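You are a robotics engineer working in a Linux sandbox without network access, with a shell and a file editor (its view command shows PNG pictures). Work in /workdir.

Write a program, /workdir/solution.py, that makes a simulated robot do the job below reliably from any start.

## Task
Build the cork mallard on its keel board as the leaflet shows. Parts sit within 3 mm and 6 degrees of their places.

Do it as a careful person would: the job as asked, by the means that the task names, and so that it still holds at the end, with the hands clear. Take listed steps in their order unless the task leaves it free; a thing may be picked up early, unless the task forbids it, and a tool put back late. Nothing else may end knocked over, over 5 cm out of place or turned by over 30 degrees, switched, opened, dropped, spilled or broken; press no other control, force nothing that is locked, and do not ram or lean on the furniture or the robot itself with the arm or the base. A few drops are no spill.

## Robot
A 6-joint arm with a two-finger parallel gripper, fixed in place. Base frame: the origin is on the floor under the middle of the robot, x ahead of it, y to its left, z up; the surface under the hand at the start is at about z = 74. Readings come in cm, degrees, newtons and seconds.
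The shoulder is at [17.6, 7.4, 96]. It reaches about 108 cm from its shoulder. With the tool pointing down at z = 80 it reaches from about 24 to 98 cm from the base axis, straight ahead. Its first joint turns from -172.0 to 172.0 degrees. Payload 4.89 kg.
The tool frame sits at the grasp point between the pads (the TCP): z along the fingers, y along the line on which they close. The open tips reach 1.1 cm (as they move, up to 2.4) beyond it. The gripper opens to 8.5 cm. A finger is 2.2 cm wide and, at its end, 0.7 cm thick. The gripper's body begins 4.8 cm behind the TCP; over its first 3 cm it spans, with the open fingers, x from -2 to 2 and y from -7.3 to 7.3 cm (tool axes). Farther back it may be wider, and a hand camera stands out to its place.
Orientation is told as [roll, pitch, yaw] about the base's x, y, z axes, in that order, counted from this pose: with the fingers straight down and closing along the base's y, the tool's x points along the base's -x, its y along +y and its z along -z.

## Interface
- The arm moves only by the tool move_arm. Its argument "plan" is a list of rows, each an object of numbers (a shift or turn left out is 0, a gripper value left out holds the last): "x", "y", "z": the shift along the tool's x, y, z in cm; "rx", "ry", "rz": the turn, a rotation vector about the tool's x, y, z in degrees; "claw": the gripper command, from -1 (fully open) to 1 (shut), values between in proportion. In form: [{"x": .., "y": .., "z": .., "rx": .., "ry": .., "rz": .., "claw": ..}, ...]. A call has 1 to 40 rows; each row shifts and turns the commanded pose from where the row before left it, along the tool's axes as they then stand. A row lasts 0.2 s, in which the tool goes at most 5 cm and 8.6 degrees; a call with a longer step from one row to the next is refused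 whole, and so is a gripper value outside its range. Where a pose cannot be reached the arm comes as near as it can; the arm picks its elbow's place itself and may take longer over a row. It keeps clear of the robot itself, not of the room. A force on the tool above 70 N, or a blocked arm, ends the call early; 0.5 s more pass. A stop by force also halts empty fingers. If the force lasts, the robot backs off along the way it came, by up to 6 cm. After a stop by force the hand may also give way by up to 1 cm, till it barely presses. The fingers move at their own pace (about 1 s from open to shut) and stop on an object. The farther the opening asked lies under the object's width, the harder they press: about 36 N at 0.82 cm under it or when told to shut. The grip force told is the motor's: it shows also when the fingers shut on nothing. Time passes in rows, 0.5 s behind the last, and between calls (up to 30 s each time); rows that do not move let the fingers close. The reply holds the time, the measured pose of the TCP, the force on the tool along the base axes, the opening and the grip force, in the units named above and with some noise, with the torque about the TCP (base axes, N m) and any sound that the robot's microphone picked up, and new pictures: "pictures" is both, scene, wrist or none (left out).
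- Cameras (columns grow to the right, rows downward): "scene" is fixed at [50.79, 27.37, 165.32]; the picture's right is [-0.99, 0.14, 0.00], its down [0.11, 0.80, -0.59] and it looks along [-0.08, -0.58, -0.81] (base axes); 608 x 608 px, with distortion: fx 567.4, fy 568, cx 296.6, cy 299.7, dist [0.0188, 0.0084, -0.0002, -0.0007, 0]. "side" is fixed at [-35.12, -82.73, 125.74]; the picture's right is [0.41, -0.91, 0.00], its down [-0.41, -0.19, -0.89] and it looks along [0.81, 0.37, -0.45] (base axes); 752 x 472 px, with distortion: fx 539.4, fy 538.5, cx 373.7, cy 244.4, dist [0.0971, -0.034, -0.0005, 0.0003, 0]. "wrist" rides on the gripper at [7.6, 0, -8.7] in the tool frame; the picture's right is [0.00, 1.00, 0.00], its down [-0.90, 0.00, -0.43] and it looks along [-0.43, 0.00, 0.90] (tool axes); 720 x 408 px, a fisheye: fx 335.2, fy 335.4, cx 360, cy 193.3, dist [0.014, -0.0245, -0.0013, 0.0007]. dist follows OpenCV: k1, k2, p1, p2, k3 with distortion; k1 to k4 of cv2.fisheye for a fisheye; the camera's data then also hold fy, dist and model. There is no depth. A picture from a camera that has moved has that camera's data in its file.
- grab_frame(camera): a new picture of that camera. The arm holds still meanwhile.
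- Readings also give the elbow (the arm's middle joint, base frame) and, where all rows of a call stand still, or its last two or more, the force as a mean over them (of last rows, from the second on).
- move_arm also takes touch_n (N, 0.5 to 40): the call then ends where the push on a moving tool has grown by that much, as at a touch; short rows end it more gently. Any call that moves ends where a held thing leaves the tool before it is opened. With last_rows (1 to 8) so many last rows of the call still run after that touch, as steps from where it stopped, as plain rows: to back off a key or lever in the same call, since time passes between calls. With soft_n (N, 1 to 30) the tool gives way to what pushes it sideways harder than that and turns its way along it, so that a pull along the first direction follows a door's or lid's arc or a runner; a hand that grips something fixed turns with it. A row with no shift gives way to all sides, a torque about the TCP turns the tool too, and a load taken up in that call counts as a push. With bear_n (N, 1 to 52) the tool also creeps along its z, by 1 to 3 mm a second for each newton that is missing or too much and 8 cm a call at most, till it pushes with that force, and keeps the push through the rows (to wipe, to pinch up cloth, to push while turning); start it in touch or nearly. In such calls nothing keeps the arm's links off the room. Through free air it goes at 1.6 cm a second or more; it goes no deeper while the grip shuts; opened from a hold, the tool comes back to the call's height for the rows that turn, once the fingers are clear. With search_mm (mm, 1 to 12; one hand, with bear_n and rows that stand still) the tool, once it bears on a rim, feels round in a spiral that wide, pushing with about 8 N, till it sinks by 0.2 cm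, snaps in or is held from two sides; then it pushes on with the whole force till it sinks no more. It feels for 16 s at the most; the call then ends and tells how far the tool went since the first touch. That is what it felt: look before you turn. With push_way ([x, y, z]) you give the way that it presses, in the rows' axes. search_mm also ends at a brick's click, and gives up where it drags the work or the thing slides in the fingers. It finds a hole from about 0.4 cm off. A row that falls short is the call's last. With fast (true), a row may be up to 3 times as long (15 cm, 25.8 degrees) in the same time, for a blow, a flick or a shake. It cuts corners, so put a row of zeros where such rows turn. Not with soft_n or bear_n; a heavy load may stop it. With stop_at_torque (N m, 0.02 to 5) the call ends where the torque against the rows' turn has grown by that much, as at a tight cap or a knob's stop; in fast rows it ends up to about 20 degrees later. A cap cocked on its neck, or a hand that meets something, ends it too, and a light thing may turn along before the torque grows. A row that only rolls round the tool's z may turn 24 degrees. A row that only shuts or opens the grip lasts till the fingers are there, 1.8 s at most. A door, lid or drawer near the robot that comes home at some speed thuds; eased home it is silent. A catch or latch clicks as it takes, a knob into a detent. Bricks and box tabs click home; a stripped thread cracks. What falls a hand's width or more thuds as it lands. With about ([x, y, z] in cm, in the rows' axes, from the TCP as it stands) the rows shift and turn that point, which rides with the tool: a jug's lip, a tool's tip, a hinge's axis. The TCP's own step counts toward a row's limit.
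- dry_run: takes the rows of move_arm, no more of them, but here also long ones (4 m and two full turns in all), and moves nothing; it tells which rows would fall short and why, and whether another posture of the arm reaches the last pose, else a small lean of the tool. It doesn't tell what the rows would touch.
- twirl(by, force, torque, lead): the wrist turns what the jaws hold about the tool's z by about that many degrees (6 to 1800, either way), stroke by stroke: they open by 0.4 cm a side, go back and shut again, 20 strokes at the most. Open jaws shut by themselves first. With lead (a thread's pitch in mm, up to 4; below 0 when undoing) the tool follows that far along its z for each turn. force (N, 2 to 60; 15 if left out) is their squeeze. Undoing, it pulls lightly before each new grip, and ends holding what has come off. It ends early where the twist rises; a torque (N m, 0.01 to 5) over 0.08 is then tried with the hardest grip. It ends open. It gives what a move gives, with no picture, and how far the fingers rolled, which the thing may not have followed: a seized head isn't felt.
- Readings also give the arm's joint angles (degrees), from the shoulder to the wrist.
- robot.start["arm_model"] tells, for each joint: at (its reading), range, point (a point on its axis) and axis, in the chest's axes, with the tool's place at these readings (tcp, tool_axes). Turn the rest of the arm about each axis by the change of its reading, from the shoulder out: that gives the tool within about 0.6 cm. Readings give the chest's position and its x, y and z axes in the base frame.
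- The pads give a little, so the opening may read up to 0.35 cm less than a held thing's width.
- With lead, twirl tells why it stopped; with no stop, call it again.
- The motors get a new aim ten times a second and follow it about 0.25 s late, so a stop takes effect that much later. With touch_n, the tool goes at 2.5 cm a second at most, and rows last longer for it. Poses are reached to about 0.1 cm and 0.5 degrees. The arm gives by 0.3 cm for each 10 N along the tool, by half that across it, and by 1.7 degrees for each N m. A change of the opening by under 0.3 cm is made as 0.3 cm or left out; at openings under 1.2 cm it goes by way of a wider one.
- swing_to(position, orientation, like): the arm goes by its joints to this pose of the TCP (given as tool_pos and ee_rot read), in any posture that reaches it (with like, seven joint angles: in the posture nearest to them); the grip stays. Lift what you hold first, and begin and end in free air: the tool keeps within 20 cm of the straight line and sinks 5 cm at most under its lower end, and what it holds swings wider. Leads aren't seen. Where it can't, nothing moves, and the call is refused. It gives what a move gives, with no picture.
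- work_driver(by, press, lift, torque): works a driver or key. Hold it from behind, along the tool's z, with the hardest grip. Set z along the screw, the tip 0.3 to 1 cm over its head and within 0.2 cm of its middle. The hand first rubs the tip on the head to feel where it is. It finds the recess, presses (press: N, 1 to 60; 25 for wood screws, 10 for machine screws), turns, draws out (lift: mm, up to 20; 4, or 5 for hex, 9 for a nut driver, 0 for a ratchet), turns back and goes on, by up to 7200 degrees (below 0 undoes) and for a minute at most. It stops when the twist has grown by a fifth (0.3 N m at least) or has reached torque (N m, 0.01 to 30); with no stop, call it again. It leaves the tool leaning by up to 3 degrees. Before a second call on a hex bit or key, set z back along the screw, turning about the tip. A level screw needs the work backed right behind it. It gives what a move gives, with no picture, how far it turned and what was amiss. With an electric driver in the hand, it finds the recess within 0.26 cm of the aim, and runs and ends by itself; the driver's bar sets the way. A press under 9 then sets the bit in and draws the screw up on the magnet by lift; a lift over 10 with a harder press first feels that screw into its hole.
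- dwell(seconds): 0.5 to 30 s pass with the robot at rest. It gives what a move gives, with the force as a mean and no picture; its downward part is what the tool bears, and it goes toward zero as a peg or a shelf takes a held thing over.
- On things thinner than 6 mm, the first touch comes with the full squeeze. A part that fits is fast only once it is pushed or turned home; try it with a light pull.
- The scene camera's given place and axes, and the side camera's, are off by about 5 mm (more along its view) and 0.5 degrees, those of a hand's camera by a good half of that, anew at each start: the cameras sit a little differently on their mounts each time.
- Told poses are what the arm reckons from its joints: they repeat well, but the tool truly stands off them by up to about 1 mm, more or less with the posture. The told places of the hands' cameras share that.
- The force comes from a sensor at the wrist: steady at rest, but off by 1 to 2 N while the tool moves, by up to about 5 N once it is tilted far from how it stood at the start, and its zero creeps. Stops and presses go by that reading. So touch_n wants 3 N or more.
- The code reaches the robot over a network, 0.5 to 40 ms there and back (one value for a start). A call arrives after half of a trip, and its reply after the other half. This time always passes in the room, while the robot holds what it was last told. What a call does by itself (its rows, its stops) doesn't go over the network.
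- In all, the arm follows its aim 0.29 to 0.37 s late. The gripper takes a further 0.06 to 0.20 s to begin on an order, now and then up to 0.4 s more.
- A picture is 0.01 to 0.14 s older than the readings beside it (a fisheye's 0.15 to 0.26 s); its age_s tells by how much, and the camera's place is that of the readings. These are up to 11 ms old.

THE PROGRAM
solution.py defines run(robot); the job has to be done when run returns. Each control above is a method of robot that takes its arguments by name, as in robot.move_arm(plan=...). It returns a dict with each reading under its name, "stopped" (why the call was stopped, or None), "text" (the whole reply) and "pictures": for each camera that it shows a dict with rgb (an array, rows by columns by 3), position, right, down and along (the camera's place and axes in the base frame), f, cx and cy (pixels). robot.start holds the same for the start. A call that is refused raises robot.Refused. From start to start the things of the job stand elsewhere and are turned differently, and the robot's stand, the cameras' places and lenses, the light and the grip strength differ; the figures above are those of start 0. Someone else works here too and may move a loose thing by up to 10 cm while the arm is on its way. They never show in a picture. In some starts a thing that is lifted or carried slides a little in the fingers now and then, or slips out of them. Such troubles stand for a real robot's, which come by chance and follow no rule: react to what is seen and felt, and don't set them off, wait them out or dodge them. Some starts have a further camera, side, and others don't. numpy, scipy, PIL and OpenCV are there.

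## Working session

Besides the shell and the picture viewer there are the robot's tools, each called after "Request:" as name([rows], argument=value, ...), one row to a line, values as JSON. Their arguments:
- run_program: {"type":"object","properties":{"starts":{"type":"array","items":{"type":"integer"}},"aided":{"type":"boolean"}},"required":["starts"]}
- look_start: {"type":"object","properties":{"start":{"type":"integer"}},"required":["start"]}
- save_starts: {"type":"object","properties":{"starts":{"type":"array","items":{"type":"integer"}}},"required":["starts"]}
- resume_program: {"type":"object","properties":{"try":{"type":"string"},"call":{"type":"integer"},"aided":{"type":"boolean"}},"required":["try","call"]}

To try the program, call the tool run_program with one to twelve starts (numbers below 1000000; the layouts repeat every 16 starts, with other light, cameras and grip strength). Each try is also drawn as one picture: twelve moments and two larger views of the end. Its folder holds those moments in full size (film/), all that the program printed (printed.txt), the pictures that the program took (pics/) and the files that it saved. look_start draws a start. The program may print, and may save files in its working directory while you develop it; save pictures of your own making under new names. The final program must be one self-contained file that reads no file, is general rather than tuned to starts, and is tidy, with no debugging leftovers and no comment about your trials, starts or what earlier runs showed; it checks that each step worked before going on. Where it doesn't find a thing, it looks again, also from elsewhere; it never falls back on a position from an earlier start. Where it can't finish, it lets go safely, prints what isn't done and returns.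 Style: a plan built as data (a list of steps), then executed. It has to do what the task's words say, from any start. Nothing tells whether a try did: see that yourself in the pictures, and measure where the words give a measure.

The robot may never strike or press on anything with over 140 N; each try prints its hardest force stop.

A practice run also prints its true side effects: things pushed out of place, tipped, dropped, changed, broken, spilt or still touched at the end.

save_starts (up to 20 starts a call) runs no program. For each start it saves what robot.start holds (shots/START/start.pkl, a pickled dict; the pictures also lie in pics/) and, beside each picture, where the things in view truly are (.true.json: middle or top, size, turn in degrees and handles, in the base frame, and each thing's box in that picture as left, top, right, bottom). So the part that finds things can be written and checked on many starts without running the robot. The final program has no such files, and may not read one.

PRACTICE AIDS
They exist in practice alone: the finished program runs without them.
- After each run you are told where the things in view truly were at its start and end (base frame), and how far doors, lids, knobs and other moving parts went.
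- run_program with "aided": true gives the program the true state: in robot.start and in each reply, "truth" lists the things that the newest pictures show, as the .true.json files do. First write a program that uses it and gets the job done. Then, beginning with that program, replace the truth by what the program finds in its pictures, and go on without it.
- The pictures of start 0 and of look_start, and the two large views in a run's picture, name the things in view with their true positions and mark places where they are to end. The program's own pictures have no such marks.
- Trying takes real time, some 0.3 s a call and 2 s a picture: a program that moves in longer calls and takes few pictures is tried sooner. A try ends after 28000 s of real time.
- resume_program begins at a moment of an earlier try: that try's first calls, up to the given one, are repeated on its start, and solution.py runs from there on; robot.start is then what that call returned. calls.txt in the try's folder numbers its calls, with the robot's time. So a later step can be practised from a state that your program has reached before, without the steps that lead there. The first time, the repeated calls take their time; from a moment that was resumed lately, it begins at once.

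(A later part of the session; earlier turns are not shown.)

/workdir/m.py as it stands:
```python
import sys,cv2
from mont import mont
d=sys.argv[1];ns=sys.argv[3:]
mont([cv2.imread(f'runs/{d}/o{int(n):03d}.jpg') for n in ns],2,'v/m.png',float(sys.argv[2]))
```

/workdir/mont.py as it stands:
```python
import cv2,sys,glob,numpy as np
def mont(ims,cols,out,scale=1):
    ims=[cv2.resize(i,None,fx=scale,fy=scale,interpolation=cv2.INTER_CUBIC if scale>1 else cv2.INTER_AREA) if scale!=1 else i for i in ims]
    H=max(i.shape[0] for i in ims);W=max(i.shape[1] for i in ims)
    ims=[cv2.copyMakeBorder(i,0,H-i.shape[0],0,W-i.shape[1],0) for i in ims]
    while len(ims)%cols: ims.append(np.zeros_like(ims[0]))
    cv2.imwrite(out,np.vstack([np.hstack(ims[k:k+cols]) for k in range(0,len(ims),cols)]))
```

```bash
cd /workdir && awk '/HUNT21/{f=1} f' runs/036_start101/log.txt | grep -v "stock" | cut -c1-215 | sed -n '1,48p'
```

```text
    HUNT21 bill 2.3s low-0.1 ['q0.88 [ 78.71 -32.37  74.84] yaw2 tilt2', 'q0.71 [ 78.58 -32.41  74.32] yaw2 tilt161'] o188
    fitting_grasp 0.0s cost0.16 lean2 [ 79.14 -32.34  76.58] grip [ 1.6  -0.    2.72] [  0.   0. 180.]
      m 23 t1046 [79.21, -32.21, 82.66] [0.5, -1.6, -177.8] d[-0.1   0.07  0.09] [-0.1 -0.  -0.1] F[ 0.1 -0.6  0.6] w8.51   
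    search bill views=1 0.1s ['q0.83 [ 78.71 -32.37  74.85] yaw2 tilt0'] [191]
    refine bill q0.83 colour0.80 mid[-39.23   4.18 -13.85] [-37.12   3.36 -13.85] [  0.    0.  137.7] o192
    fitting_grasp 0.0s cost0.00 lean0 [ 79.09 -32.35  76.59] grip [ 1.6  -0.    2.71] [  0.  -0. 180.]
      m  2 t1049 [79.2, -32.22, 82.66] [0.5, -1.6, -177.8] d[-0.11  0.06  0.09] [-0.1 -0.  -0.1] F[ 0.24 -0.71  0.66] w3.66   
      m  2 t1050 [79.03, -32.26, 80.65] [-0.1, -0.2, -177.9] d[-0.06  0.09  0.06] [0.1 0.2 0. ] F[ 0.5 -0.7  0.6] w3.66   
      m  9 t1053 [79.03, -32.27, 76.67] [-0.1, -0.2, -177.9] d[-0.06  0.08  0.08] [0.1 0.2 0. ] F[-0.1 -0.2  0.7] w3.66 {'touch_n': 6}  
      m  2 t1054 [79.04, -32.27, 76.68] [-0.1, -0.2, -177.9] d[-0.05  0.08  0.09] [0.1 0.2 0. ] F[-0.12 -0.31  0.75] w2.07   
    gauge s0.72/0.75 change [-0.03 -0.08  0.  ] [-0.  -0.  -0.4] bias [-0.   -0.    0.03] [0. 1. 0.] o193
      m 40 t1065 [45.39, -59.01, 90.58] [0.0, -0.2, 43.9] d[-0.08  0.01  0.05] [ 0.1  0.1 -0.1] F[-0.1 -0.4  0.6] w2.07   
    measu s0.22/0.44 change [ 0.43 -0.   -0.05] [-0.  12.8  0.2] seat [ 3.5  -0.05 -0.21] [ -0.2 -12.8  -0.3] o194
      m  6 t1068 [46.37, -58.06, 90.58] [0.0, -0.2, 43.9] d[-0.05  0.02  0.05] [ 0.1  0.1 -0.1] F[ 0.1 -1.1  0. ] w2.07 {'touch_n': 6}  
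      m  3 t1070 [46.07, -58.47, 90.55] [-0.3, -13.0, 44.3] d[-0.04 -0.01  0.07] [-0.  -0.  -0.1] F[ 0.2 -0.1 -0.1] w2.07 {'touch_n': 6}  
      m  8 t1072 [46.79, -57.7, 90.56] [-0.3, -13.0, 44.4] d[-0.06  0.04  0.08] [-0. -0.  0.] F[ 0.3 -0.6 -0.5] w2.07 {'touch_n': 5}  
    measu s0.35/0.81 change [ 0.46 -0.03 -0.02] [ -0.1 -11.3   0.3] seat [1.24 0.02 0.2 ] [ 0.  11.3 -0.1] o195
      m  3 t1074 [46.38, -58.14, 90.57] [-0.3, -13.0, 44.3] d[-0.07 -0.01  0.09] [-0.  -0.  -0.1] F[-0.1  0.   0.2] w2.07 {'touch_n': 6}  
      m  3 t1076 [46.64, -57.86, 90.56] [0.1, -1.8, 44.3] d[-0.01  0.01  0.09] [ 0.3  0.1 -0.2] F[-0.4 -0.4  0. ] w2.07 {'touch_n': 6}  
      m  8 t1078 [47.27, -57.17, 90.6] [0.1, -1.7, 44.3] d[-0.12 -0.03  0.13] [ 0.2  0.1 -0.2] F[-1.8 -2.6  0.6] w2.07 {'touch_n': 5}  
    measu s0.89/0.89 change [ 0.   -0.    0.01] [-0.1  1.1  0.1] seat [ 1.06 -0.03  0.03] [-0.4 -0.9 -0.3] o196
      m  4 t1080 [47.42, -57.08, 90.74] [0.1, -1.5, 44.4] d[-0.47 -0.43  0.27] [ 0.1  0.3 -0.2] F[-0.1 -0.7  0.2] w2.07 {'touch_n': 6} stopped in row 4: the force on the tool changed by as much a 
      m 15 t1083 [48.0, -56.54, 90.78] [0.1, -1.4, 44.4] d[-0.44 -0.42  0.31] [ 0.   0.4 -0.2] F[-0.2 -0.9  0.5] w2.07 {'touch_n': 4} stopped in row 12: the force on the tool changed by as much  
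    measu s0.91/0.91 change [0.   0.04 0.03] [-0.   0.9  0.3] seat [ 0.16 -0.01  0.14] [-0.4 -2.2 -0.5] o197
      m  2 t1086 [47.99, -56.55, 90.77] [0.1, -1.4, 44.4] d[-0.01 -0.01  0.3 ] [ 0.   0.4 -0.2] F[-0.09 -0.7   0.53] w3.03   
      m  4 t1087 [47.86, -56.63, 96.72] [0.1, -1.4, 44.4] d[-0.01  0.02  0.25] [ 0.   0.4 -0.2] F[-0.1 -0.5 -0.2] w3.03   
      m  2 t1089 [47.85, -56.63, 96.71] [0.1, -1.4, 44.4] d[-0.02  0.02  0.24] [ 0.   0.4 -0.2] F[ 0.11 -0.48 -0.2 ] w8.51   
    refine bill q0.73 colour0.79 mid[0.35 0.33 0.  ] [0.35 0.32 0.  ] [0.  0.  0.3] o198
    refine bill q0.79 colour0.79 mid[ 0.28  0.34 -0.19] [ 0.28  0.33 -0.18] [0.1 0.3 0.5] o199
bill: it isn't seen in its place
== bill cpu 114 
      m  8 t1093 [47.69, -56.84, 109.8] [0.4, 0.3, 30.0] d[0.06 0.03 0.24] [ 0.2  0.5 -0. ] F[-0.2  -0.01  0.64] w8.51   
      m 12 t1097 [47.72, -56.86, 109.72] [-0.1, 0.2, -60.3] d[0.09 0.01 0.16] [ 0.1  0.2 -0.3] F[ 0.1 -0.7  0.1] w8.51   
      m 12 t1101 [47.71, -56.85, 109.74] [-0.1, -0.3, -150.4] d[0.08 0.02 0.18] [-0.1  0.3 -0.4] F[ 0.4 -0.6  0.2] w8.51   
    refine bill q0.71 colour0.91 mid[0.07 0.28 0.  ] [0.07 0.26 0.  ] [0.  0.  1.2] o200
    refine bill q0.83 colour0.91 mid[ 0.26  0.31 -0.28] [ 0.21  0.29 -0.22] [-0.1  2.5  0.9] o201
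    HUNT22 bill 2.1s low13.3 ['q0.80 [ 47.66 -57.28  88.63] yaw-134 tilt11', 'q0.66 [ 47.82 -57.12  88.12] yaw-134 tilt153'] o202
      m  8 t1107 [47.65, -57.19, 97.54] [-0.1, -0.3, -150.4] d[-0.01  0.09  0.08] [-0.1  0.3 -0.4] F[ 0.15 -0.88 -0.04] w8.51   
      m 12 t1111 [47.66, -57.24, 97.52] [-0.3, 0.0, -60.4] d[0.   0.04 0.06] [-0.1  0.3 -0.4] F[ 0.1 -0.9  0.1] w8.51   
      m 12 t1115 [47.67, -57.24, 97.51] [0.1, 0.3, 29.8] d[0.01 0.04 0.05] [-0.1  0.3 -0.2] F[ 0.  -0.3  0.2] w8.51   
    HUNT23 bill 2.3s low13.4 ['q0.84 [ 47.76 -57.23  88.5 ] yaw-134 tilt5', 'q0.58 [ 47.85 -57.12  88.05] yaw-135 tilt155'] o205
    fitting_grasp 0.0s cost0.47 lean5 [ 47.42 -57.65  90.2 ] grip [ 1.6  -0.    2.71] [  0.   0. 180.]
      m  2 t1121 [47.67, -57.24, 97.51] [0.1, 0.3, 29.8] d[0.01 0.04 0.05] [-0.1  0.3 -0.2] F[ 0.11 -0.34  0.12] w3.77   
      m  4 t1122 [47.24, -57.98, 94.3] [1.7, -4.9, 45.3] d[-0.01 -0.    0.12] [-0.1  0.3 -0.3] F[ 0.4 -0.8  0.3] w3.77   
      m 10 t1125 [47.34, -57.62, 90.34] [1.7, -4.9, 45.3] d[-0.08  0.03  0.14] [-0.1  0.3 -0.3] F[ 0.3 -0.4  0.5] w3.77 {'touch_n': 6}  
      m  2 t1126 [47.35, -57.62, 90.34] [1.7, -4.9, 45.3] d[-0.07  0.03  0.14] [-0.1  0.3 -0.3] F[ 0.42 -0.42  0.51] w2.11   
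    measu s0.89/0.89 change [ 0.    0.08 -0.08] [1.1 2.1 0.9] seat [ 0.23  0.24 -0.06] [-0.5  3.   0.4] o208
    gauge s0.89/0.89 change [ 0.    0.08 -0.08] [1.1 2.1 0.9] bias [0. 0. 0.] [0. 0. 0.] o209
```

```bash
cd /workdir && awk '/^== mallard head/{n++} n==1' runs/036_start103/log.txt | grep -v "stock\|refine" | cut -c1-175 | sed -n '8,42p'; echo; awk '/^== mallard head/{n++} n==3' runs/036_start103/log.txt | grep "meas\|gauge" | cut -c1-175 | head -5
```

```text
      m 10 t486 [55.55, -67.72, 78.92] [0.0, 0.0, -66.0] d[-0.06  0.11  0.09] [-0.   0.   0.1] F[ 0.2 -0.3  0.5] w5.53 {'touch_n': 6}  
      m  2 t488 [55.55, -67.72, 78.95] [0.1, -0.1, -66.0] d[-0.06  0.11  0.12] [-0.1 -0.1  0.1] F[ 0.38 -0.25  0.89] w3.84   
    gauge s0.64/0.71 change [0.02 0.08 0.  ] [-0.   0.  -0.2] bias [ 0.03  0.01 -0.07] [-0.1 -0.7 -0.2] o93
      m 24 t494 [50.29, -54.33, 93.09] [0.0, -0.1, 44.9] d[-0.06  0.09  0.09] [-0.1 -0.1  0. ] F[ 0.4  0.2 -0.2] w3.84   
    measu s0.69/0.69 change [-0.04 -0.04 -0.01] [0.1 0.1 0.1] seat [-0.05 -0.06  3.  ] [ 0.2 -0.1 -0.1] o94
      m  5 t497 [50.3, -54.34, 92.18] [0.0, -0.1, 44.9] d[-0.05  0.08  0.09] [-0.1 -0.1  0. ] F[ 0.2  0.5 -0.4] w3.76 {'touch_n': 6}  
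      m  2 t498 [50.3, -54.43, 92.19] [0.0, -0.1, 44.9] d[-0.05  0.08  0.11] [-0.3 -0.1 -0. ] F[-0.3  0.3 -0.3] w3.76 {'touch_n': 6}  
      m  8 t500 [50.3, -54.44, 91.91] [0.0, -0.2, 44.9] d[-0.05  0.07  0.87] [-0.2 -0.2 -0. ] F[0.5 0.5 0.3] w3.76 {'touch_n': 5} stopped in row 6: the force on the tool chang
    measu s0.64/0.64 change [-0.03  0.01  0.08] [ 0.1  0.2 -0.3] seat [-0.01  0.01  1.72] [ 0.2 -0.2  0.2] o95
      m  3 t502 [50.29, -54.43, 92.22] [0.0, -0.1, 44.9] d[-0.06  0.08 -0.06] [-0.3 -0.1 -0. ] F[ 0.6  0.2 -0.7] w3.76 {'touch_n': 6}  
      m  8 t504 [50.31, -54.45, 91.89] [0.0, -0.2, 44.9] d[-0.04  0.06  0.61] [-0.2 -0.2 -0. ] F[0.1 0.5 0.4] w3.76 {'touch_n': 5} stopped in row 6: the force on the tool chan
    measu s0.66/0.66 change [-0.01  0.01 -0.  ] [ 0.  -0.2 -0.2] seat [-0.04  0.02  1.71] [ 0.3 -0.   0.5] o96
      m  3 t507 [50.28, -54.46, 92.25] [0.0, -0.1, 44.9] d[-0.07  0.05 -0.02] [-0.3 -0.1 -0. ] F[ 0.2  0.  -1. ] w3.76 {'touch_n': 6}  
      m  2 t508 [50.36, -54.33, 92.24] [0.4, -0.5, 44.4] d[-0.08  0.1  -0.03] [ 0.  -0.2 -0.1] F[ 0.5  0.  -1.1] w3.76 {'touch_n': 6}  
      m  2 t509 [50.39, -54.45, 92.22] [0.7, 0.0, 44.4] d[-0.07  0.04 -0.06] [ 0.2  0.3 -0.1] F[ 0.4 -0.2 -0.7] w3.76 {'touch_n': 6}  
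      m  8 t511 [50.4, -54.43, 91.87] [0.7, -0.1, 44.4] d[-0.06  0.06  0.59] [ 0.3  0.2 -0.1] F[0.7 0.4 0.5] w3.76 {'touch_n': 5} stopped in row 7: the force on the tool chang
    measu s0.65/0.65 change [-0.    0.01 -0.  ] [ 0.  -0.1 -0.2] seat [-0.12  0.01  1.7 ] [-0.4  0.   0.1] o97
      m  3 t513 [50.39, -54.46, 92.32] [0.7, -0.1, 44.4] d[-0.07  0.03  0.06] [ 0.3  0.2 -0.1] F[ 0.1  0.6 -0.8] w3.76 {'touch_n': 6}  
      m  2 t514 [50.4, -54.52, 92.26] [0.0, -0.1, 44.4] d[-0.04  0.08 -0.01] [ 0.1 -0.   0. ] F[ 0.6  0.5 -1. ] w3.76 {'touch_n': 6}  
      m  8 t516 [50.38, -54.51, 91.89] [0.0, -0.1, 44.4] d[-0.06  0.09  0.67] [ 0.1 -0.   0. ] F[ 0.9 -0.1  0.4] w3.76 {'touch_n': 5} stopped in row 6: the force on the tool c
    measu s0.66/0.66 change [ 0.   -0.03 -0.01] [ 0.  -0.1  0. ] seat [-0.05  0.15  1.72] [0.3 0.1 0.1] o98
      m  3 t518 [50.38, -54.53, 92.24] [0.0, -0.1, 44.4] d[-0.06  0.07 -0.02] [ 0.1 -0.   0. ] F[-0.2  0.1 -0.8] w3.76 {'touch_n': 6}  
      m  2 t519 [50.17, -54.33, 92.21] [0.3, 0.3, 44.4] d[-0.07  0.1  -0.05] [-0.1  0.2  0.2] F[-0.1  0.  -0.6] w3.76 {'touch_n': 6}  
      m  8 t522 [50.13, -54.29, 91.63] [0.4, 0.3, 44.4] d[-0.11  0.14  0.36] [-0.1  0.2  0.2] F[ 0.   0.1 -1.4] w3.76 {'touch_n': 5} stopped in row 8: the force on the tool ch
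    measu s0.66/0.66 change [ 0.   -0.   -0.01] [ 0.   0.2 -0.1] seat [ 0.02 -0.21  1.48] [ 0.  -0.5  0.3] o99
      m  4 t524 [50.14, -54.31, 92.26] [0.3, 0.3, 44.4] d[-0.1   0.12  0.02] [-0.1  0.2  0.2] F[ 0.4  0.4 -1.2] w3.76 {'touch_n': 6}  
      m  2 t525 [50.18, -54.58, 92.23] [0.4, -0.4, 44.4] d[-0.09  0.08 -0.  ] [0.1 0.  0.4] F[ 0.1  1.2 -1.1] w3.76 {'touch_n': 6}  
      m  8 t527 [50.12, -54.47, 91.79] [0.5, -0.4, 44.4] d[-0.15  0.19  0.59] [0.1 0.1 0.4] F[-0.2  1.9  0.1] w3.76 {'touch_n': 5} stopped in row 7: the force on the tool chan
    measu s0.67/0.67 change [0.02 0.02 0.05] [-0.  -0.3 -0.1] seat [ 0.11 -0.1   1.61] [-0.1  0.5  0.4] o100
      m  3 t530 [50.19, -54.5, 92.24] [0.4, -0.4, 44.4] d[-0.08  0.16 -0.03] [0.1 0.  0.4] F[-0.3  0.1 -1.2] w3.76 {'touch_n': 6}  
      m  3 t531 [50.57, -54.49, 92.28] [0.3, 0.3, 43.9] d[-0.05  0.11  0.  ] [-0.1  0.1  0.3] F[-0.2  0.1 -1.2] w3.76 {'touch_n': 6}  
      m  2 t532 [50.57, -54.49, 92.29] [0.3, 0.3, 43.9] d[-0.03  0.07  0.04] [-0.2  0.2  0.1] F[-0.5  0.1 -0.9] w3.76 {'touch_n': 6}  
      m  2 t533 [50.54, -54.41, 92.28] [0.7, 0.0, 43.9] d[-0.04  0.1   0.07] [ 0.2  0.4 -0. ] F[-0.1  0.5 -1.4] w3.76 {'touch_n': 6}  
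      m  8 t535 [50.57, -54.4, 91.89] [0.7, -0.1, 43.9] d[-0.01  0.11  0.71] [ 0.2  0.3 -0. ] F[0.5 0.1 0.1] w3.76 {'touch_n': 5} stopped in row 6: the force on the tool chang
    measu s0.65/0.65 change [ 0.01 -0.   -0.02] [ 0.   0.  -0.1] seat [-0.23  0.13  1.71] [-0.3  0.1 -0. ] o101

    gauge s0.61/0.71 change [0.02 0.14 0.  ] [ 0.  -0.   0.8] bias [ 0.04 -0.   -0.06] [ 0.  -0.8  0. ] o111
    measu s0.66/0.66 change [ 0.01 -0.    0.01] [ 0.  -0.  -0.1] seat [-0.04 -0.12  2.98] [-0.3  0.1  0.4] o112
    measu s0.68/0.68 change [ 0.02 -0.01 -0.04] [0.  0.2 0. ] seat [-0.02  0.04  1.03] [ 0.1 -0.4 -0.2] o113
    measu s0.74/0.74 change [-0.02 -0.02  0.03] [ 0.  -0.5  0.2] seat [-0.06  0.03  0.05] [ 0.1  0.1 -0.4] o114
    gauge s0.76/0.78 change [-0.03 -0.05 -0.  ] [-0.   0.  -0.4] bias [-0.01  0.    0.01] [0.  0.7 0. ] o119
```

```bash
cd /workdir && awk '/^== tan cork/{n++} n==1' runs/036_start110/log.txt | grep -v "stock\|refine" | cut -c1-175 | sed -n '8,32p'
```

```text
      m  9 t147 [14.8, -76.07, 76.64] [-0.1, -0.1, 29.6] d[ 0.04 -0.05 -0.01] [-0.  -0.1 -0.2] F[ 0.4 -0.1  0.2] w4.48 {'touch_n': 6}  
      m  2 t149 [14.79, -76.07, 76.69] [0.2, -0.1, 29.8] d[ 0.03 -0.05  0.04] [0.2 0.  0. ] F[-0.41  0.04  0.76] w2.7   
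    gauge s0.94/0.97 change [ 0.01 -0.11 -0.  ] [ 0.  -0.1  0.6] bias [0.01 0.01 0.02] [ 0.3 -0.   0.1] o28
      m 25 t156 [52.72, -57.88, 90.82] [0.1, -0.2, 45.4] d[ 0.06 -0.04  0.08] [ 0.1 -0.2  0.1] F[-0.3  0.2 -0.6] w2.7   
    measu s0.42/0.52 change [-0.1   0.04 -0.02] [-5.  -2.4 -0. ] seat [-0.14 -0.05 10.31] [-4.9  2.5  0.1] o29
      m  5 t160 [52.73, -57.82, 89.86] [0.1, -0.2, 45.4] d[0.07 0.02 0.03] [ 0.1 -0.2  0.1] F[ 0.1  0.1 -0.2] w2.7 {'touch_n': 6}  
      m  2 t161 [52.5, -57.78, 89.88] [-4.5, 2.4, 45.3] d[0.   0.03 0.04] [0.2 0.  0.2] F[ 0.4  0.3 -1. ] w2.7 {'touch_n': 6}  
      m  2 t162 [52.63, -57.78, 89.85] [-5.0, 2.7, 44.8] d[0.07 0.04 0.02] [-0.2  0.1 -0.1] F[-0.1  0.3 -0.9] w2.7 {'touch_n': 6}  
      m  2 t163 [52.49, -57.88, 89.93] [-4.8, 2.0, 45.1] d[-0.01 -0.05  0.08] [ 0.  -0.2 -0.2] F[ 0.2  1.6 -0.7] w2.7 {'touch_n': 6}  
      m  8 t165 [52.67, -57.79, 89.06] [-4.7, 2.3, 45.3] d[0.17 0.04 0.23] [-0.1  0.1 -0. ] F[ 0.5  0.  -0.1] w2.7 {'touch_n': 5} stopped in row 8: the force on the tool chang
    measu s0.30/0.36 change [ 0. -0.  0.] [ 0.  0. -0.] seat [-0.08  0.09  8.21] [0. 0. 0.] o30
      m  5 t168 [52.69, -57.81, 90.77] [-4.8, 2.3, 45.2] d[0.19 0.02 0.06] [-0.2  0.  -0.1] F[-0.6  0.1 -1.6] w2.7   
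tan cork ring: it can't be made out in the fingers
```

```bash
cd /workdir && python m.py 036_start110 0.7 28 29 30 && ls runs/036_start110/pics | sed -n '20,34p' | tr '\n' ' '; cat t14.py | head -20
```

```text
017_wrist.png 020_wrist.json 020_wrist.png 028_wrist.json 028_wrist.png 032_wrist.json 032_wrist.png 039_wrist.json 039_wrist.png 042_wrist.json 042_wrist.png 045_wrist.json 045_wrist.png 049_wrist.json 049_wrist.png from load import *
import json
from PIL import Image
def pic(run,n,opening):
    d=json.load(open(f'runs/{run}/pics/{n:03d}_wrist.json')); d['rgb']=np.array(Image.open(f'runs/{run}/pics/{n:03d}_wrist.png').convert('RGB'))
    cam=pose(d['position']); cam[:3,:3]=Rotation.from_matrix(np.column_stack([d['right'],d['down'],d['along']])).as_matrix()
    m=pose(HAND_CAMERA); m[:3,:3]=Rotation.from_matrix(np.column_stack([(0,1,0),(-.9,0,-.43),(-.43,0,.9)])).as_matrix()
    return View(d,cam@inverse(m),opening)
if __name__=='__main__':
  for run in ('018_start44','018_start47'):
    for f in sorted(glob.glob(f'runs/{run}/pics/*_wrist.json'))[28:46]:
        n=int(f.split('/')[-1][:3]); print(run,n,pic(run,n,2).tool[:3,3])
```

View /workdir/v/m.png

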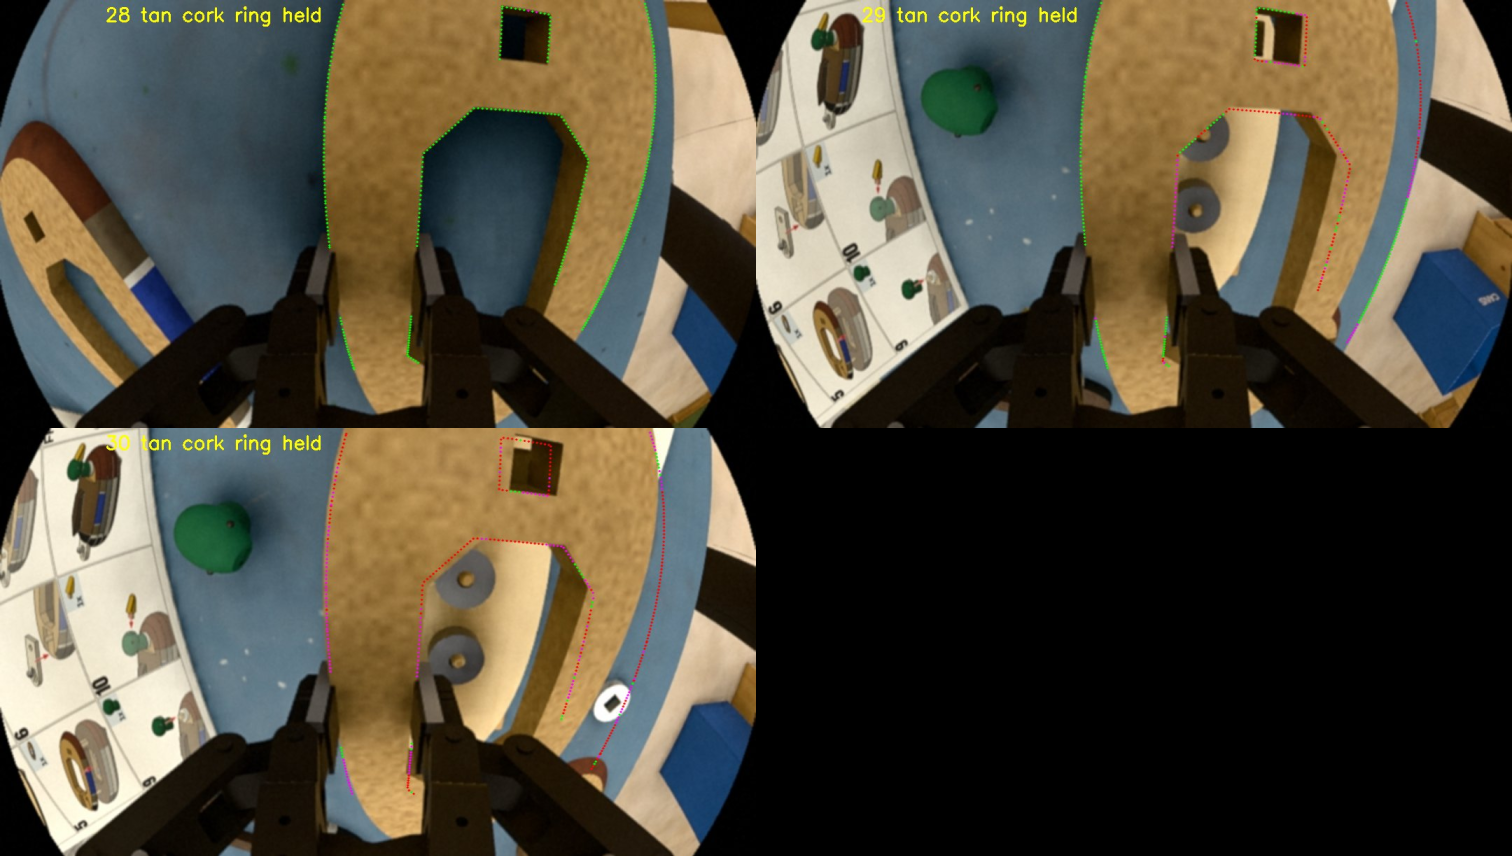

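```bash
cd /workdir && sed -n '/^def match_edges/,$p' src/a_vision.py; sed -n '/^class View/,/^class \|^def /p' src/a_vision.py | head -90
```

```text
def match_edges(view, mount, shape, place, reach, screens):
    """Pair the edges of the shape at 'place' with those in the picture; None if too little shows."""
    camera = view.camera(mount)
    to_camera = inverse(camera) @ place
    eye = inverse(to_camera)[:3, 3]
    edges = shape.edges(eye, 3 * norm(eye - shape.middle) / view.focal[0])
    pixels = view.pixels(apply(to_camera, edges[:, :3]))
    seen = view.inside(pixels)
    bodies = [(solid, view.tool) for solid in view.hand] + [(thing.kind.shape, thing.place) for thing in screens]
    for body, where in bodies:
        back = inverse(where) @ place
        seen[seen] = ~body.covers(apply(back, eye), apply(back, edges[seen, :3]))
    if seen.sum() < 8:
        return None
    edges, pixels = edges[seen], pixels[seen]
    along, across = (view.pixels(apply(to_camera, edges[:, :3] + 0.01 * edges[:, k:k + 3])) - pixels for k in (3, 6))
    outward = unit(along[:, ::-1] * (1, -1))
    outward *= np.sign(np.sum(outward * across, 1))[:, None]
    offset, contrast = view.find_edges(pixels, outward, edges[:, 9:], reach)
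    return Match(view, edges[:, :3], pixels + offset[:, None] * outward, outward, offset,
                 np.clip((contrast - 2) / 10, 0, 1))


def settle(misses, weight, values, spread, scale):
    """Robust Gauss-Newton steps; 'spread' is how far each value is expected to lie from zero."""
    free = np.nonzero(spread > 0)[0]
    values = np.array(values, float)
    miss = misses(values)
    slopes = np.column_stack([(misses(values + 0.01 * np.eye(len(values))[k]) - miss) / 0.01 for k in free])
    prior = 1 / spread[free] ** 2
    for _ in range(3):
        trust = weight / (1 + (miss / scale) ** 2) ** 2 / max(1.0, scale) ** 2
        stiffness = slopes.T @ (trust[:, None] * slopes) + np.diag(prior)
        step = -np.linalg.solve(stiffness, slopes.T @ (trust * miss) + prior * values[free])
        values[free] += step
        miss = miss + slopes @ step
    return values


class Fit(NamedTuple):
    place: np.ndarray
    score: float
    mount: np.ndarray


def fit_shape(shape, place, views, mount, spread, pivot=None, screens=(), reaches=(8, 5, 3, 2, 2), mount_spread=0.0):
    """Move the shape from 'place' till its edges lie on those in the views.

    'spread' tells how freely it shifts and turns in the axes of 'pivot' (its own, if left out), and 'reaches'
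    how many pixels away edges are sought in each round. The score is the share of its edges that were found.
    """
    pivot = place if pivot is None else pivot
    own = inverse(pivot) @ place
    spread = np.concatenate([spread, np.full(6, mount_spread)])
    values = np.zeros(12)

    def state(trial):
        return pivot @ pose(trial[:3], trial[3:6]) @ own, mount + trial[6:]

    def match_all(reach):
        now, mounted = state(values)
        return [match for view in views if (match := match_edges(view, mounted, shape, now, reach, screens))]

    def misses(trial):
        now, mounted = state(trial)
        return np.concatenate([
            np.sum((match.view.pixels(apply(inverse(match.view.camera(mounted)) @ now, match.points)) - match.pixels)
                   * match.outward, 1) for match in matches])

    for reach in reaches:
        matches = match_all(reach)
        if matches:
            weight = np.concatenate([match.weight for match in matches])
            values = settle(misses, weight, values, spread, max(0.7, reach / 2.5))
    found = [np.minimum(2 * match.weight, 1) * np.exp(-0.5 * match.offset ** 2) for match in match_all(3)]
    now, mounted = state(values)
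    return Fit(now, float(np.concatenate(found + [np.zeros(4)]).mean()), mounted)
class View:
    """One picture with its lens and the told place of its camera."""

    def __init__(self, picture, tool=None, opening=None):
        self.rgb = cv2.GaussianBlur(np.asarray(picture["rgb"], np.float32), (0, 0), 0.6)
        self.focal = np.array([picture["f"], picture.get("fy", picture["f"])], float)
        self.centre = np.array([picture["cx"], picture["cy"]], float)
        self.dist = np.append(np.asarray(picture.get("dist", ()), float), np.zeros(5))[:5]
        self.fisheye = picture.get("model") == "fisheye"
        self.told = pose(picture["position"])
        axes = np.column_stack([picture["right"], picture["down"], picture["along"]])
        self.told[:3, :3] = Rotation.from_matrix(axes).as_matrix()
        self.tool = tool
        blocks = [] if tool is None else hand_blocks(opening)
        self.hand = [Solid(block(low - 0.12, high + 0.12)) for low, high in blocks]

    def camera(self, mount):
        """The camera's pose; 'mount' corrects how the hand camera sits on the gripper."""
        return self.told if self.tool is None else self.told @ pose(mount[:3], mount[3:])

    def pixels(self, points):
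        """Where points, given in the camera's frame, show."""
        k = self.dist
        if self.fisheye:
            radius = np.maximum(np.hypot(points[..., :1], points[..., 1:2]), 1e-9)
            angle = np.minimum(np.arctan2(radius, points[..., 2:]), 1.4)
            bent = angle * np.polyval([k[3], k[2], k[1], k[0], 1], angle ** 2)
            return points[..., :2] * (bent / radius) * self.focal + self.centre
        depth = np.maximum(points[..., 2], 1e-3)
        x, y = (np.clip(points[..., axis] / depth, -1.2, 1.2) for axis in (0, 1))
        square = x * x + y * y
        gain = np.polyval([k[4], k[1], k[0], 1], square)
        return np.stack([x * gain + 2 * k[2] * x * y + k[3] * (square + 2 * x * x),
                         y * gain + 2 * k[3] * x * y + k[2] * (square + 2 * y * y)], -1) * self.focal + self.centre

    def index(self, points):
        """The rows and columns at which points, given in the camera's frame, show."""
        pixels = self.pixels(points) + 0.5
        return tuple(np.clip(pixels[..., 1 - axis].astype(int), 0, self.rgb.shape[axis] - 1) for axis in (0, 1))

    def region(self, points):
        """The pixels within the outline of these points, given in the camera's frame."""
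        picture = np.zeros(self.rgb.shape[:2], np.uint8)
        return cv2.fillConvexPoly(picture, cv2.convexHull(self.pixels(points).round().astype(np.int32)), 1) > 0

    def inside(self, pixels):
        height, width = self.rgb.shape[:2]
        within = ((pixels > 2) & (pixels < (width - 3, height - 3))).all(-1)
        if self.fisheye:
            within &= np.linalg.norm(pixels - self.centre, axis=-1) < width / 2 - 10
        return within

    @cached_property
    def labels(self):
        """For each pixel the nearest colour of the palette."""
        logs = np.log(self.rgb + 8) @ np.array([(1 / 3, 1, -0.5), (1 / 3, 0, 1), (1 / 3, -1, -0.5)], np.float32)
        samples, table = logs[::4, ::4].reshape(-1, 3), np.array(TABLE_COLOUR)
        for share in (1.0, 0.6, 0.4):
            near = (np.abs(samples - table) < share * np.array([0.9, 0.3, 0.15])).all(1)
            if near.mean() > 0.01:
                table = np.median(samples[near], 0)
        scale = np.array([0.35, 0.12, 0.1])
        numbers = np.array([number for number, shades in enumerate(PALETTE.values()) for _ in shades])
        shades = np.concatenate(list(PALETTE.values())) / scale
        labels = numbers[((logs - table) / scale @ shades.T - np.sum(shades ** 2, 1) / 2).argmax(-1)]
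        rows, columns = np.indices(labels.shape)
        return np.where(self.inside(np.stack([columns, rows], -1)), labels, UNSEEN).astype(np.uint8)

    def colours(self, pixels):
        grid = pixels.astype(np.float32)
        return cv2.remap(self.rgb, grid[..., 0], grid[..., 1], cv2.INTER_LINEAR, borderMode=cv2.BORDER_REPLICATE)

    def find_edges(self, pixels, outward, tones, reach):
        """Along each outward direction, the distance (pixels) to the likeliest edge, and its contrast."""
        steps = np.arange(-np.ceil(2 * reach) - 3, np.ceil(2 * reach) + 4) / 2
        sideways = outward[:, ::-1] * (1, -1)
        line = pixels[:, None] + steps[None, :, None] * outward[:, None]
        profile = sum(self.colours(line + shift * sideways[:, None]) for shift in (-1.0, 0.0, 1.0)) / 3
        fall = profile[:, :-4] + profile[:, 1:-3] - profile[:, 3:-1] - profile[:, 4:]
        contrast = np.where(tones.any(1)[:, None], np.sum(fall * tones[:, None], 2),
                            0.6 * np.linalg.norm(fall, axis=2)) / 2
        before, middle, after = contrast[:, :-2], contrast[:, 1:-1], contrast[:, 2:]
        steps = steps[3:-3]
        merit = np.sqrt(np.maximum(middle, 0)) * np.exp(-0.7 * (steps / reach) ** 2)
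        merit *= (middle >= before) & (middle > after)
        rows, best = np.arange(len(pixels)), merit.argmax(1)
        before, middle, after = before[rows, best], middle[rows, best], after[rows, best]
        fine = 0.25 * (before - after) / np.minimum(before - 2 * middle + after, -1e-6)
        return steps[best] + np.clip(fine, -0.25, 0.25), np.where(merit[rows, best] > 0, middle, 0)
```

```bash
cd /workdir; ls; wc -l src/*.py; cat mk.sh; cat src/h_choose.py
```

```text
ba.py
cam.py
col.py
dev.py
drop.py
e1.py
e2.py
e3.py
e4.py
e5.py
e6.py
ed.py
g1.py
g2.py
h1.py
hz.py
lab.py
lib0.py
load.py
m.py
m1.py
m2.py
m3.py
m4.py
m5.py
meas.py
mk.sh
mkshim.py
mont.py
mount0.npy
old
p1.py
pics
proto.py
rep.py
rep2.py
runs
shapefit.py
shim.py
shots
sl.py
solution.py
src
start0
survey.py
t1.py
t10.py
t11.py
t12.py
t13.py
t14.py
t15.py
t16.py
t17.py
t18.py
t19.py
t2.py
t20.py
t21.py
t22.py
t23.py
t24.py
t25.py
t26.py
t3.py
t4.py
t5.py
t6.py
t7.py
t8.py
t9.py
unused.py
v
   517 src/a_vision.py
   259 src/b_parts.py
   145 src/d_find.py
   140 src/e_arm.py
   216 src/f_bench.py
   113 src/f_hunt.py
    36 src/g_plan.py
   237 src/h_choose.py
   184 src/i_work.py
   368 src/j_build.py
  2215 total
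#!/bin/sh
cd /workdir && cat src/[a-z]_*.py "$@" > solution.py && python -c "import solution" && wc -l solution.py


# ---------------------------------------------------------------- choosing grips and places to set things down

GRIP_PLAY = 1.6  # how much wider than a part the fingers open to take it
RELEASE_PLAY = 1.0
APPROACH = 4.0
LOOK_BACK = 6.0  # how far behind a grip the hand stands to look at the part
HOVER = 1.3  # how far before its first pin a part is held and measured
MOST_LEAN = 56.0
EASY_REACH = 80.0  # a part set down farther from the base may topple out of reach


class Grasp(NamedTuple):
    tool: np.ndarray
    load: Load
    cost: float


class Landing(NamedTuple):
    """How to let go of a part: the tool's pose, and where and in which of its rests the part will then lie."""
    tool: np.ndarray
    place: np.ndarray
    rest: int
    cost: float


class Push(NamedTuple):
    """The first and the last pose of a push with the shut fingers."""
    first: np.ndarray
    last: np.ndarray
    cost: float


def grasps_of(part, grips, table, pitches, rolls=(0,), slides=(0,)):
    """The ways to take the part that keep the hand off the table; the more natural ones cost less."""
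    turn, pitch, roll, slide, share = np.array(list(itertools.product(
        part.kind.turns, pitches, rolls, slides, (1, 0.6)))).T
    found = []
    for number, grip in enumerate(grips):
        reach = np.column_stack([slide, 0 * slide, share * grip.depth - tip_reach(grip.width)])
        tools = part.place @ spins(turn) @ grip.frame @ spins(pitch, EY) @ spins(roll, EX) @ pose(reach)
        lean = angle_between(tools[:, :3, 2], -EZ)
        costs = lean / 15 + np.minimum(np.abs(pitch), 20) / 30 + np.abs(roll) / 4 + 3 * np.abs(slide) + 3 * (1 - share)
        costs += 4 * np.abs(tools[:, 2, 1]) + 0.25 * min(number, 3)
        lowest = np.minimum(lowest_of_hand(tools, grip.width), lowest_of_hand(tools, grip.width + GRIP_PLAY))
        lift = np.maximum(table + grip.clearance - lowest, 0)
        tools, costs = pose(np.outer(lift, EZ)) @ tools, costs + 5 * lift
        usable = (lean < MOST_LEAN) & (lift < np.minimum(0.8, 0.1 + lean / 60))
        found += [Grasp(tool, Load(part, inverse(tool) @ part.place, grip.width, depth), cost)
                  for tool, depth, cost in zip(tools[usable], share[usable] * grip.depth, costs[usable])]
    return found


def landings_of(load):
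    """The ways to set the load down over the origin, the best first: upright, or else more so than it lay."""
    kind, tool = load.part.kind, inverse(load.hold)
    found = []
    for number, rest in enumerate(kind.rests):
        tilt, to_plumb = angle_between(rest[:3, 2], EZ), turn_between((rest @ tool)[:3, 2], -EZ)
        corners, centroid = apply(rest, kind.shape.corners), apply(rest, kind.shape.centroid)
        most = kind.rights_from if tilt < 1 else min(kind.rights_from, 20)
        for slant in np.unique(np.minimum(np.linspace(0, most, 5), norm(to_plumb))):
            lean = norm(to_plumb) - slant
            tipping = pose(turn=slant * unit(to_plumb))
            heel = corners[(corners @ tipping[2, :3]).argmin()]
            overhang = apply(tipping, centroid - heel)
            falls_back = slant == 0 or overhang @ np.cross(EZ, unit(to_plumb)) > 0.1 * overhang[2]
            if lean > MOST_LEAN + 8 or not falls_back:
                continue
            held = shifted(tipping @ rest @ tool, heel * (1, 1, 0) - apply(tipping, heel))
            drop = max(0.15 - lowest_of_hand(held, load.width + RELEASE_PLAY), 0)
            cost = lean / 15 + max(lean - 50, 0) / 10 + slant / 12 + 3 * drop
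            if tilt > 1:
                cost += 2 + tilt / 10 + 6 * (tilt > load.part.tilt - 25)
            if drop < 0.8:
                found.append(Landing(shifted(held, drop * EZ), rest, number, cost))
    return sorted(found, key=lambda landing: landing.cost)


def fetches_of(part, table):
    """The ways to take the part so as to move it; those that let it be set more upright cost less."""
    def clear(load):
        return gap_to_boxes(hand_boxes(load.width + RELEASE_PLAY), apply(load.hold, part.kind.shape.skin))

    grips = [*part.kind.grips, *part.kind.spare_grips]
    return [grasp._replace(cost=grasp.cost + landings[0].cost)
            for grasp in grasps_of(part, grips, table, range(-180, 180, 9), rolls=(0, -8, 8, -15, 15))
            if clear(grasp.load) and (landings := landings_of(grasp.load))]


@cache
def best_fetch(kind, rest):
    """The best way to take a part that lies in that rest with nothing round it, or None."""
    return min(fetches_of(Thing(kind, kind.rests[rest]), 0.0), key=lambda grasp: grasp.cost, default=None)


def leeway(kind):
    """How far the hand draws back from a part that may fall over onto it."""
    return max(kind.shape.radius, LOOK_BACK)


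def cheapest(options, added_cost):
    """The option that costs least with the added cost; None if that is endless."""
    best, least = None, np.inf
    for option in sorted(options, key=lambda option: option.cost):
        if option.cost >= least:
            break
        cost = option.cost + added_cost(option)
        if cost < least:
            best, least = option, cost
    return best


class Chooser:
    """Weighs the ways to handle the part of a step, with the things as they now lie."""

    def __init__(self, arm, bench, step, movable, failed):
        """The hand may touch the 'movable' things; 'failed' lists its poses that came to nothing."""
        self.arm, self.bench, self.step, self.failed = arm, bench, step, failed
        self.room = Room(arm, bench, movable)

    @cached_property
    def free(self):
        """For each cell of the map, how far it is from other things and from the table's rim."""
        return np.minimum(distances_from(cells_of(self.room.points)), distances_from(~self.bench.cells) - 2)

    def repeats(self, tool):
        return sum(norm(other[:3, 3] - tool[:3, 3]) < 1.2 and norm(turn_of(inverse(other) @ tool)) < 20
                   for other in self.failed)

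    def least_gap(self, tools, opening):
        """The hand's room at these poses; below zero if one is out of reach."""
        if not all(self.arm.reaches(tool) for tool in tools):
            return -1.0
        return min(self.room.gap(tool, opening) for tool in tools)

    def taking_cost(self, grasp):
        tools = [backed_off(grasp.tool, distance) for distance in (0, 2, APPROACH, LOOK_BACK)]
        gap = self.least_gap(tools, grasp.load.width + GRIP_PLAY)
        if gap < 0.05:
            return np.inf
        return 4 * max(0.7 - gap, 0) + 2 * self.repeats(grasp.tool) + self.arm.turning(grasp.tool) / 1800

    def seats(self, load):
        """The seats at which the load, held as it is, can be fitted."""
        for seat in self.bench.seats(self.step):
            tool = seat @ inverse(load.hold)
            hover = shifted(tool, -(self.step.holes[0].mouth + HOVER) * seat[:3, :3] @ self.step.way)
            if (angle_between(tool[:3, 2], -EZ) < 30
                    and self.least_gap([tool, hover, backed_off(tool, 2)], load.width + RELEASE_PLAY) > 0.05):
                yield seat

    def can_fit(self, load):
        return any(True for _ in self.seats(load))

    def best_seat(self, load):
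        """The seat at which the fingers close across the duck and the camera sees the load best, or None."""
        def cost(seat):
            tool = seat @ inverse(load.hold)
            hidden = self.bench.hidden(apply(seat, load.part.kind.marks), apply(tool, HAND_CAMERA))
            return abs(tool[:3, 1] @ self.bench.built[0].place[:3, 0]) + 3 * hidden + self.arm.turning(tool) / 1800

        return min(self.seats(load), key=cost, default=None)

    def fitting_grasp(self, part):
        """A grasp by which the part can be taken from where it lies and fitted, or None."""
        def added_cost(grasp):
            cost = self.taking_cost(grasp)
            return cost if cost < np.inf and self.can_fit(grasp.load) else np.inf

        grasps = grasps_of(part, part.kind.grips, self.bench.top, (0, -8, 8, -16, 16), slides=(0, -0.5, 0.5))
        return cheapest(grasps, added_cost)

    def fetching_grasp(self, part):
        """A grasp by which the part can be moved and set more upright, or None."""
        return cheapest(fetches_of(part, self.bench.top), self.taking_cost)

    def tipping_push(self, part):
        """A push after which a part that lies upside down on its ridge can be fetched, or None."""
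        pushes = []
        for lever, change in part.kind.levers if part.tilt > 165 else ():
            if grasp := self.fetching_grasp(Thing(part.kind, part.place @ change)):
                ends = [apply(place, lever) + tip_reach(0) * EZ for place in (part.place, part.place @ change)]
                pushes += [Push(*[hand_at(*end, heading) for end in ends], grasp.cost) for heading in range(0, 360, 45)]
        return cheapest(pushes, self.pushing_cost)

    def sliding_push(self, part):
        """A push along the table that brings a hemmed-in part into the open, or None."""
        top, skin, pushes = self.bench.top, apply(part.place, part.kind.shape.skin), []
        for frame in flat(*part.middle[:2], top, 0) @ spins(range(0, 360, 15)):
            way = frame[:3, 0]
            crowding = np.maximum(3 - self.free[map_index(skin + np.outer(range(21), way)[:, None])], 0).mean(1)
            length, rear = crowding.argmin(), apply(inverse(frame), skin)[:, 0].min()
            if length and crowding[:length].max() < crowding[0] + 0.1 and part.heights.min() < top + 0.5:
                for lean, heading in itertools.product((0, -20, 20, -35, 35), range(0, 360, 90)):
                    first = frame @ pose((rear - 1.8) * EX, lean * EX) @ hand_at(0, 0, tip_reach(0), heading)
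                    first = shifted(first, (top + 0.25 - lowest_of_hand(first, 0)) * EZ)
                    cost = length / 10 + 5 * crowding[length] + abs(lean) / 15
                    pushes.append(Push(first, shifted(first, (length + 1) * way), cost))
        return cheapest(pushes, self.pushing_cost)

    def pushing_cost(self, push):
        tools = [backed_off(push.first, APPROACH), push.first, *self.arm.between(push.first, push.last, 2.0)]
        if self.least_gap(tools, 0) < 0.3:
            return np.inf
        return self.arm.turning(push.first) / 1800 + 2 * self.repeats(push.first)

    def landing(self, load):
        """Where and how to set the load down: on a free patch of the table, with room for the next grasp."""
        kind, free = load.part.kind, self.free
        spots = at_height(MAP[::4, ::4][free[::4, ::4] > 3], self.bench.top)
        remoteness = np.linalg.norm(spots - self.arm.aim[:3, 3], axis=1) / 40
        remoteness += np.maximum(np.linalg.norm((spots - self.arm.base)[:, :2], axis=1) - EASY_REACH, 0) / 10
        options = []
        for landing in landings_of(load)[:4]:
            for spin in spins(range(0, 360, 30)):
                outline = apply(spin @ landing.place, np.concatenate([kind.shape.corners, kind.marks]))
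                gaps = free[map_index(spots[:, None] + outline)].min(1)
                turning = abs(wrap(yaw_of(spin @ landing.tool) - yaw_of(self.arm.aim)))
                costs = landing.cost + remoteness + np.maximum(6 - gaps, 0) / 3 + turning / 900
                options += [Landing(frame @ landing.tool, frame @ landing.place, landing.rest, cost)
                            for frame, cost in zip(pose(spots[gaps > 1.5]) @ spin, costs[gaps > 1.5])]

        def has_room(landing):
            tools = [landing.tool, shifted(landing.tool, APPROACH * EZ), backed_off(landing.tool, leeway(kind))]
            return (self.arm.spare(landing.tool) > 5 and not self.repeats(landing.tool)
                    and self.least_gap(tools, load.width + GRIP_PLAY) > 1)

        def serves(landing):
            if landing.rest == 0:
                return self.fitting_grasp(Thing(kind, landing.place))
            fetch = best_fetch(kind, landing.rest)
            return fetch and self.taking_cost(fetch._replace(tool=landing.place @ inverse(fetch.load.hold))) < 1

        roomy = list(itertools.islice(filter(has_room, sorted(options, key=lambda landing: landing.cost)), 60))
        return next(itertools.chain(filter(serves, roomy), roomy), None)
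```

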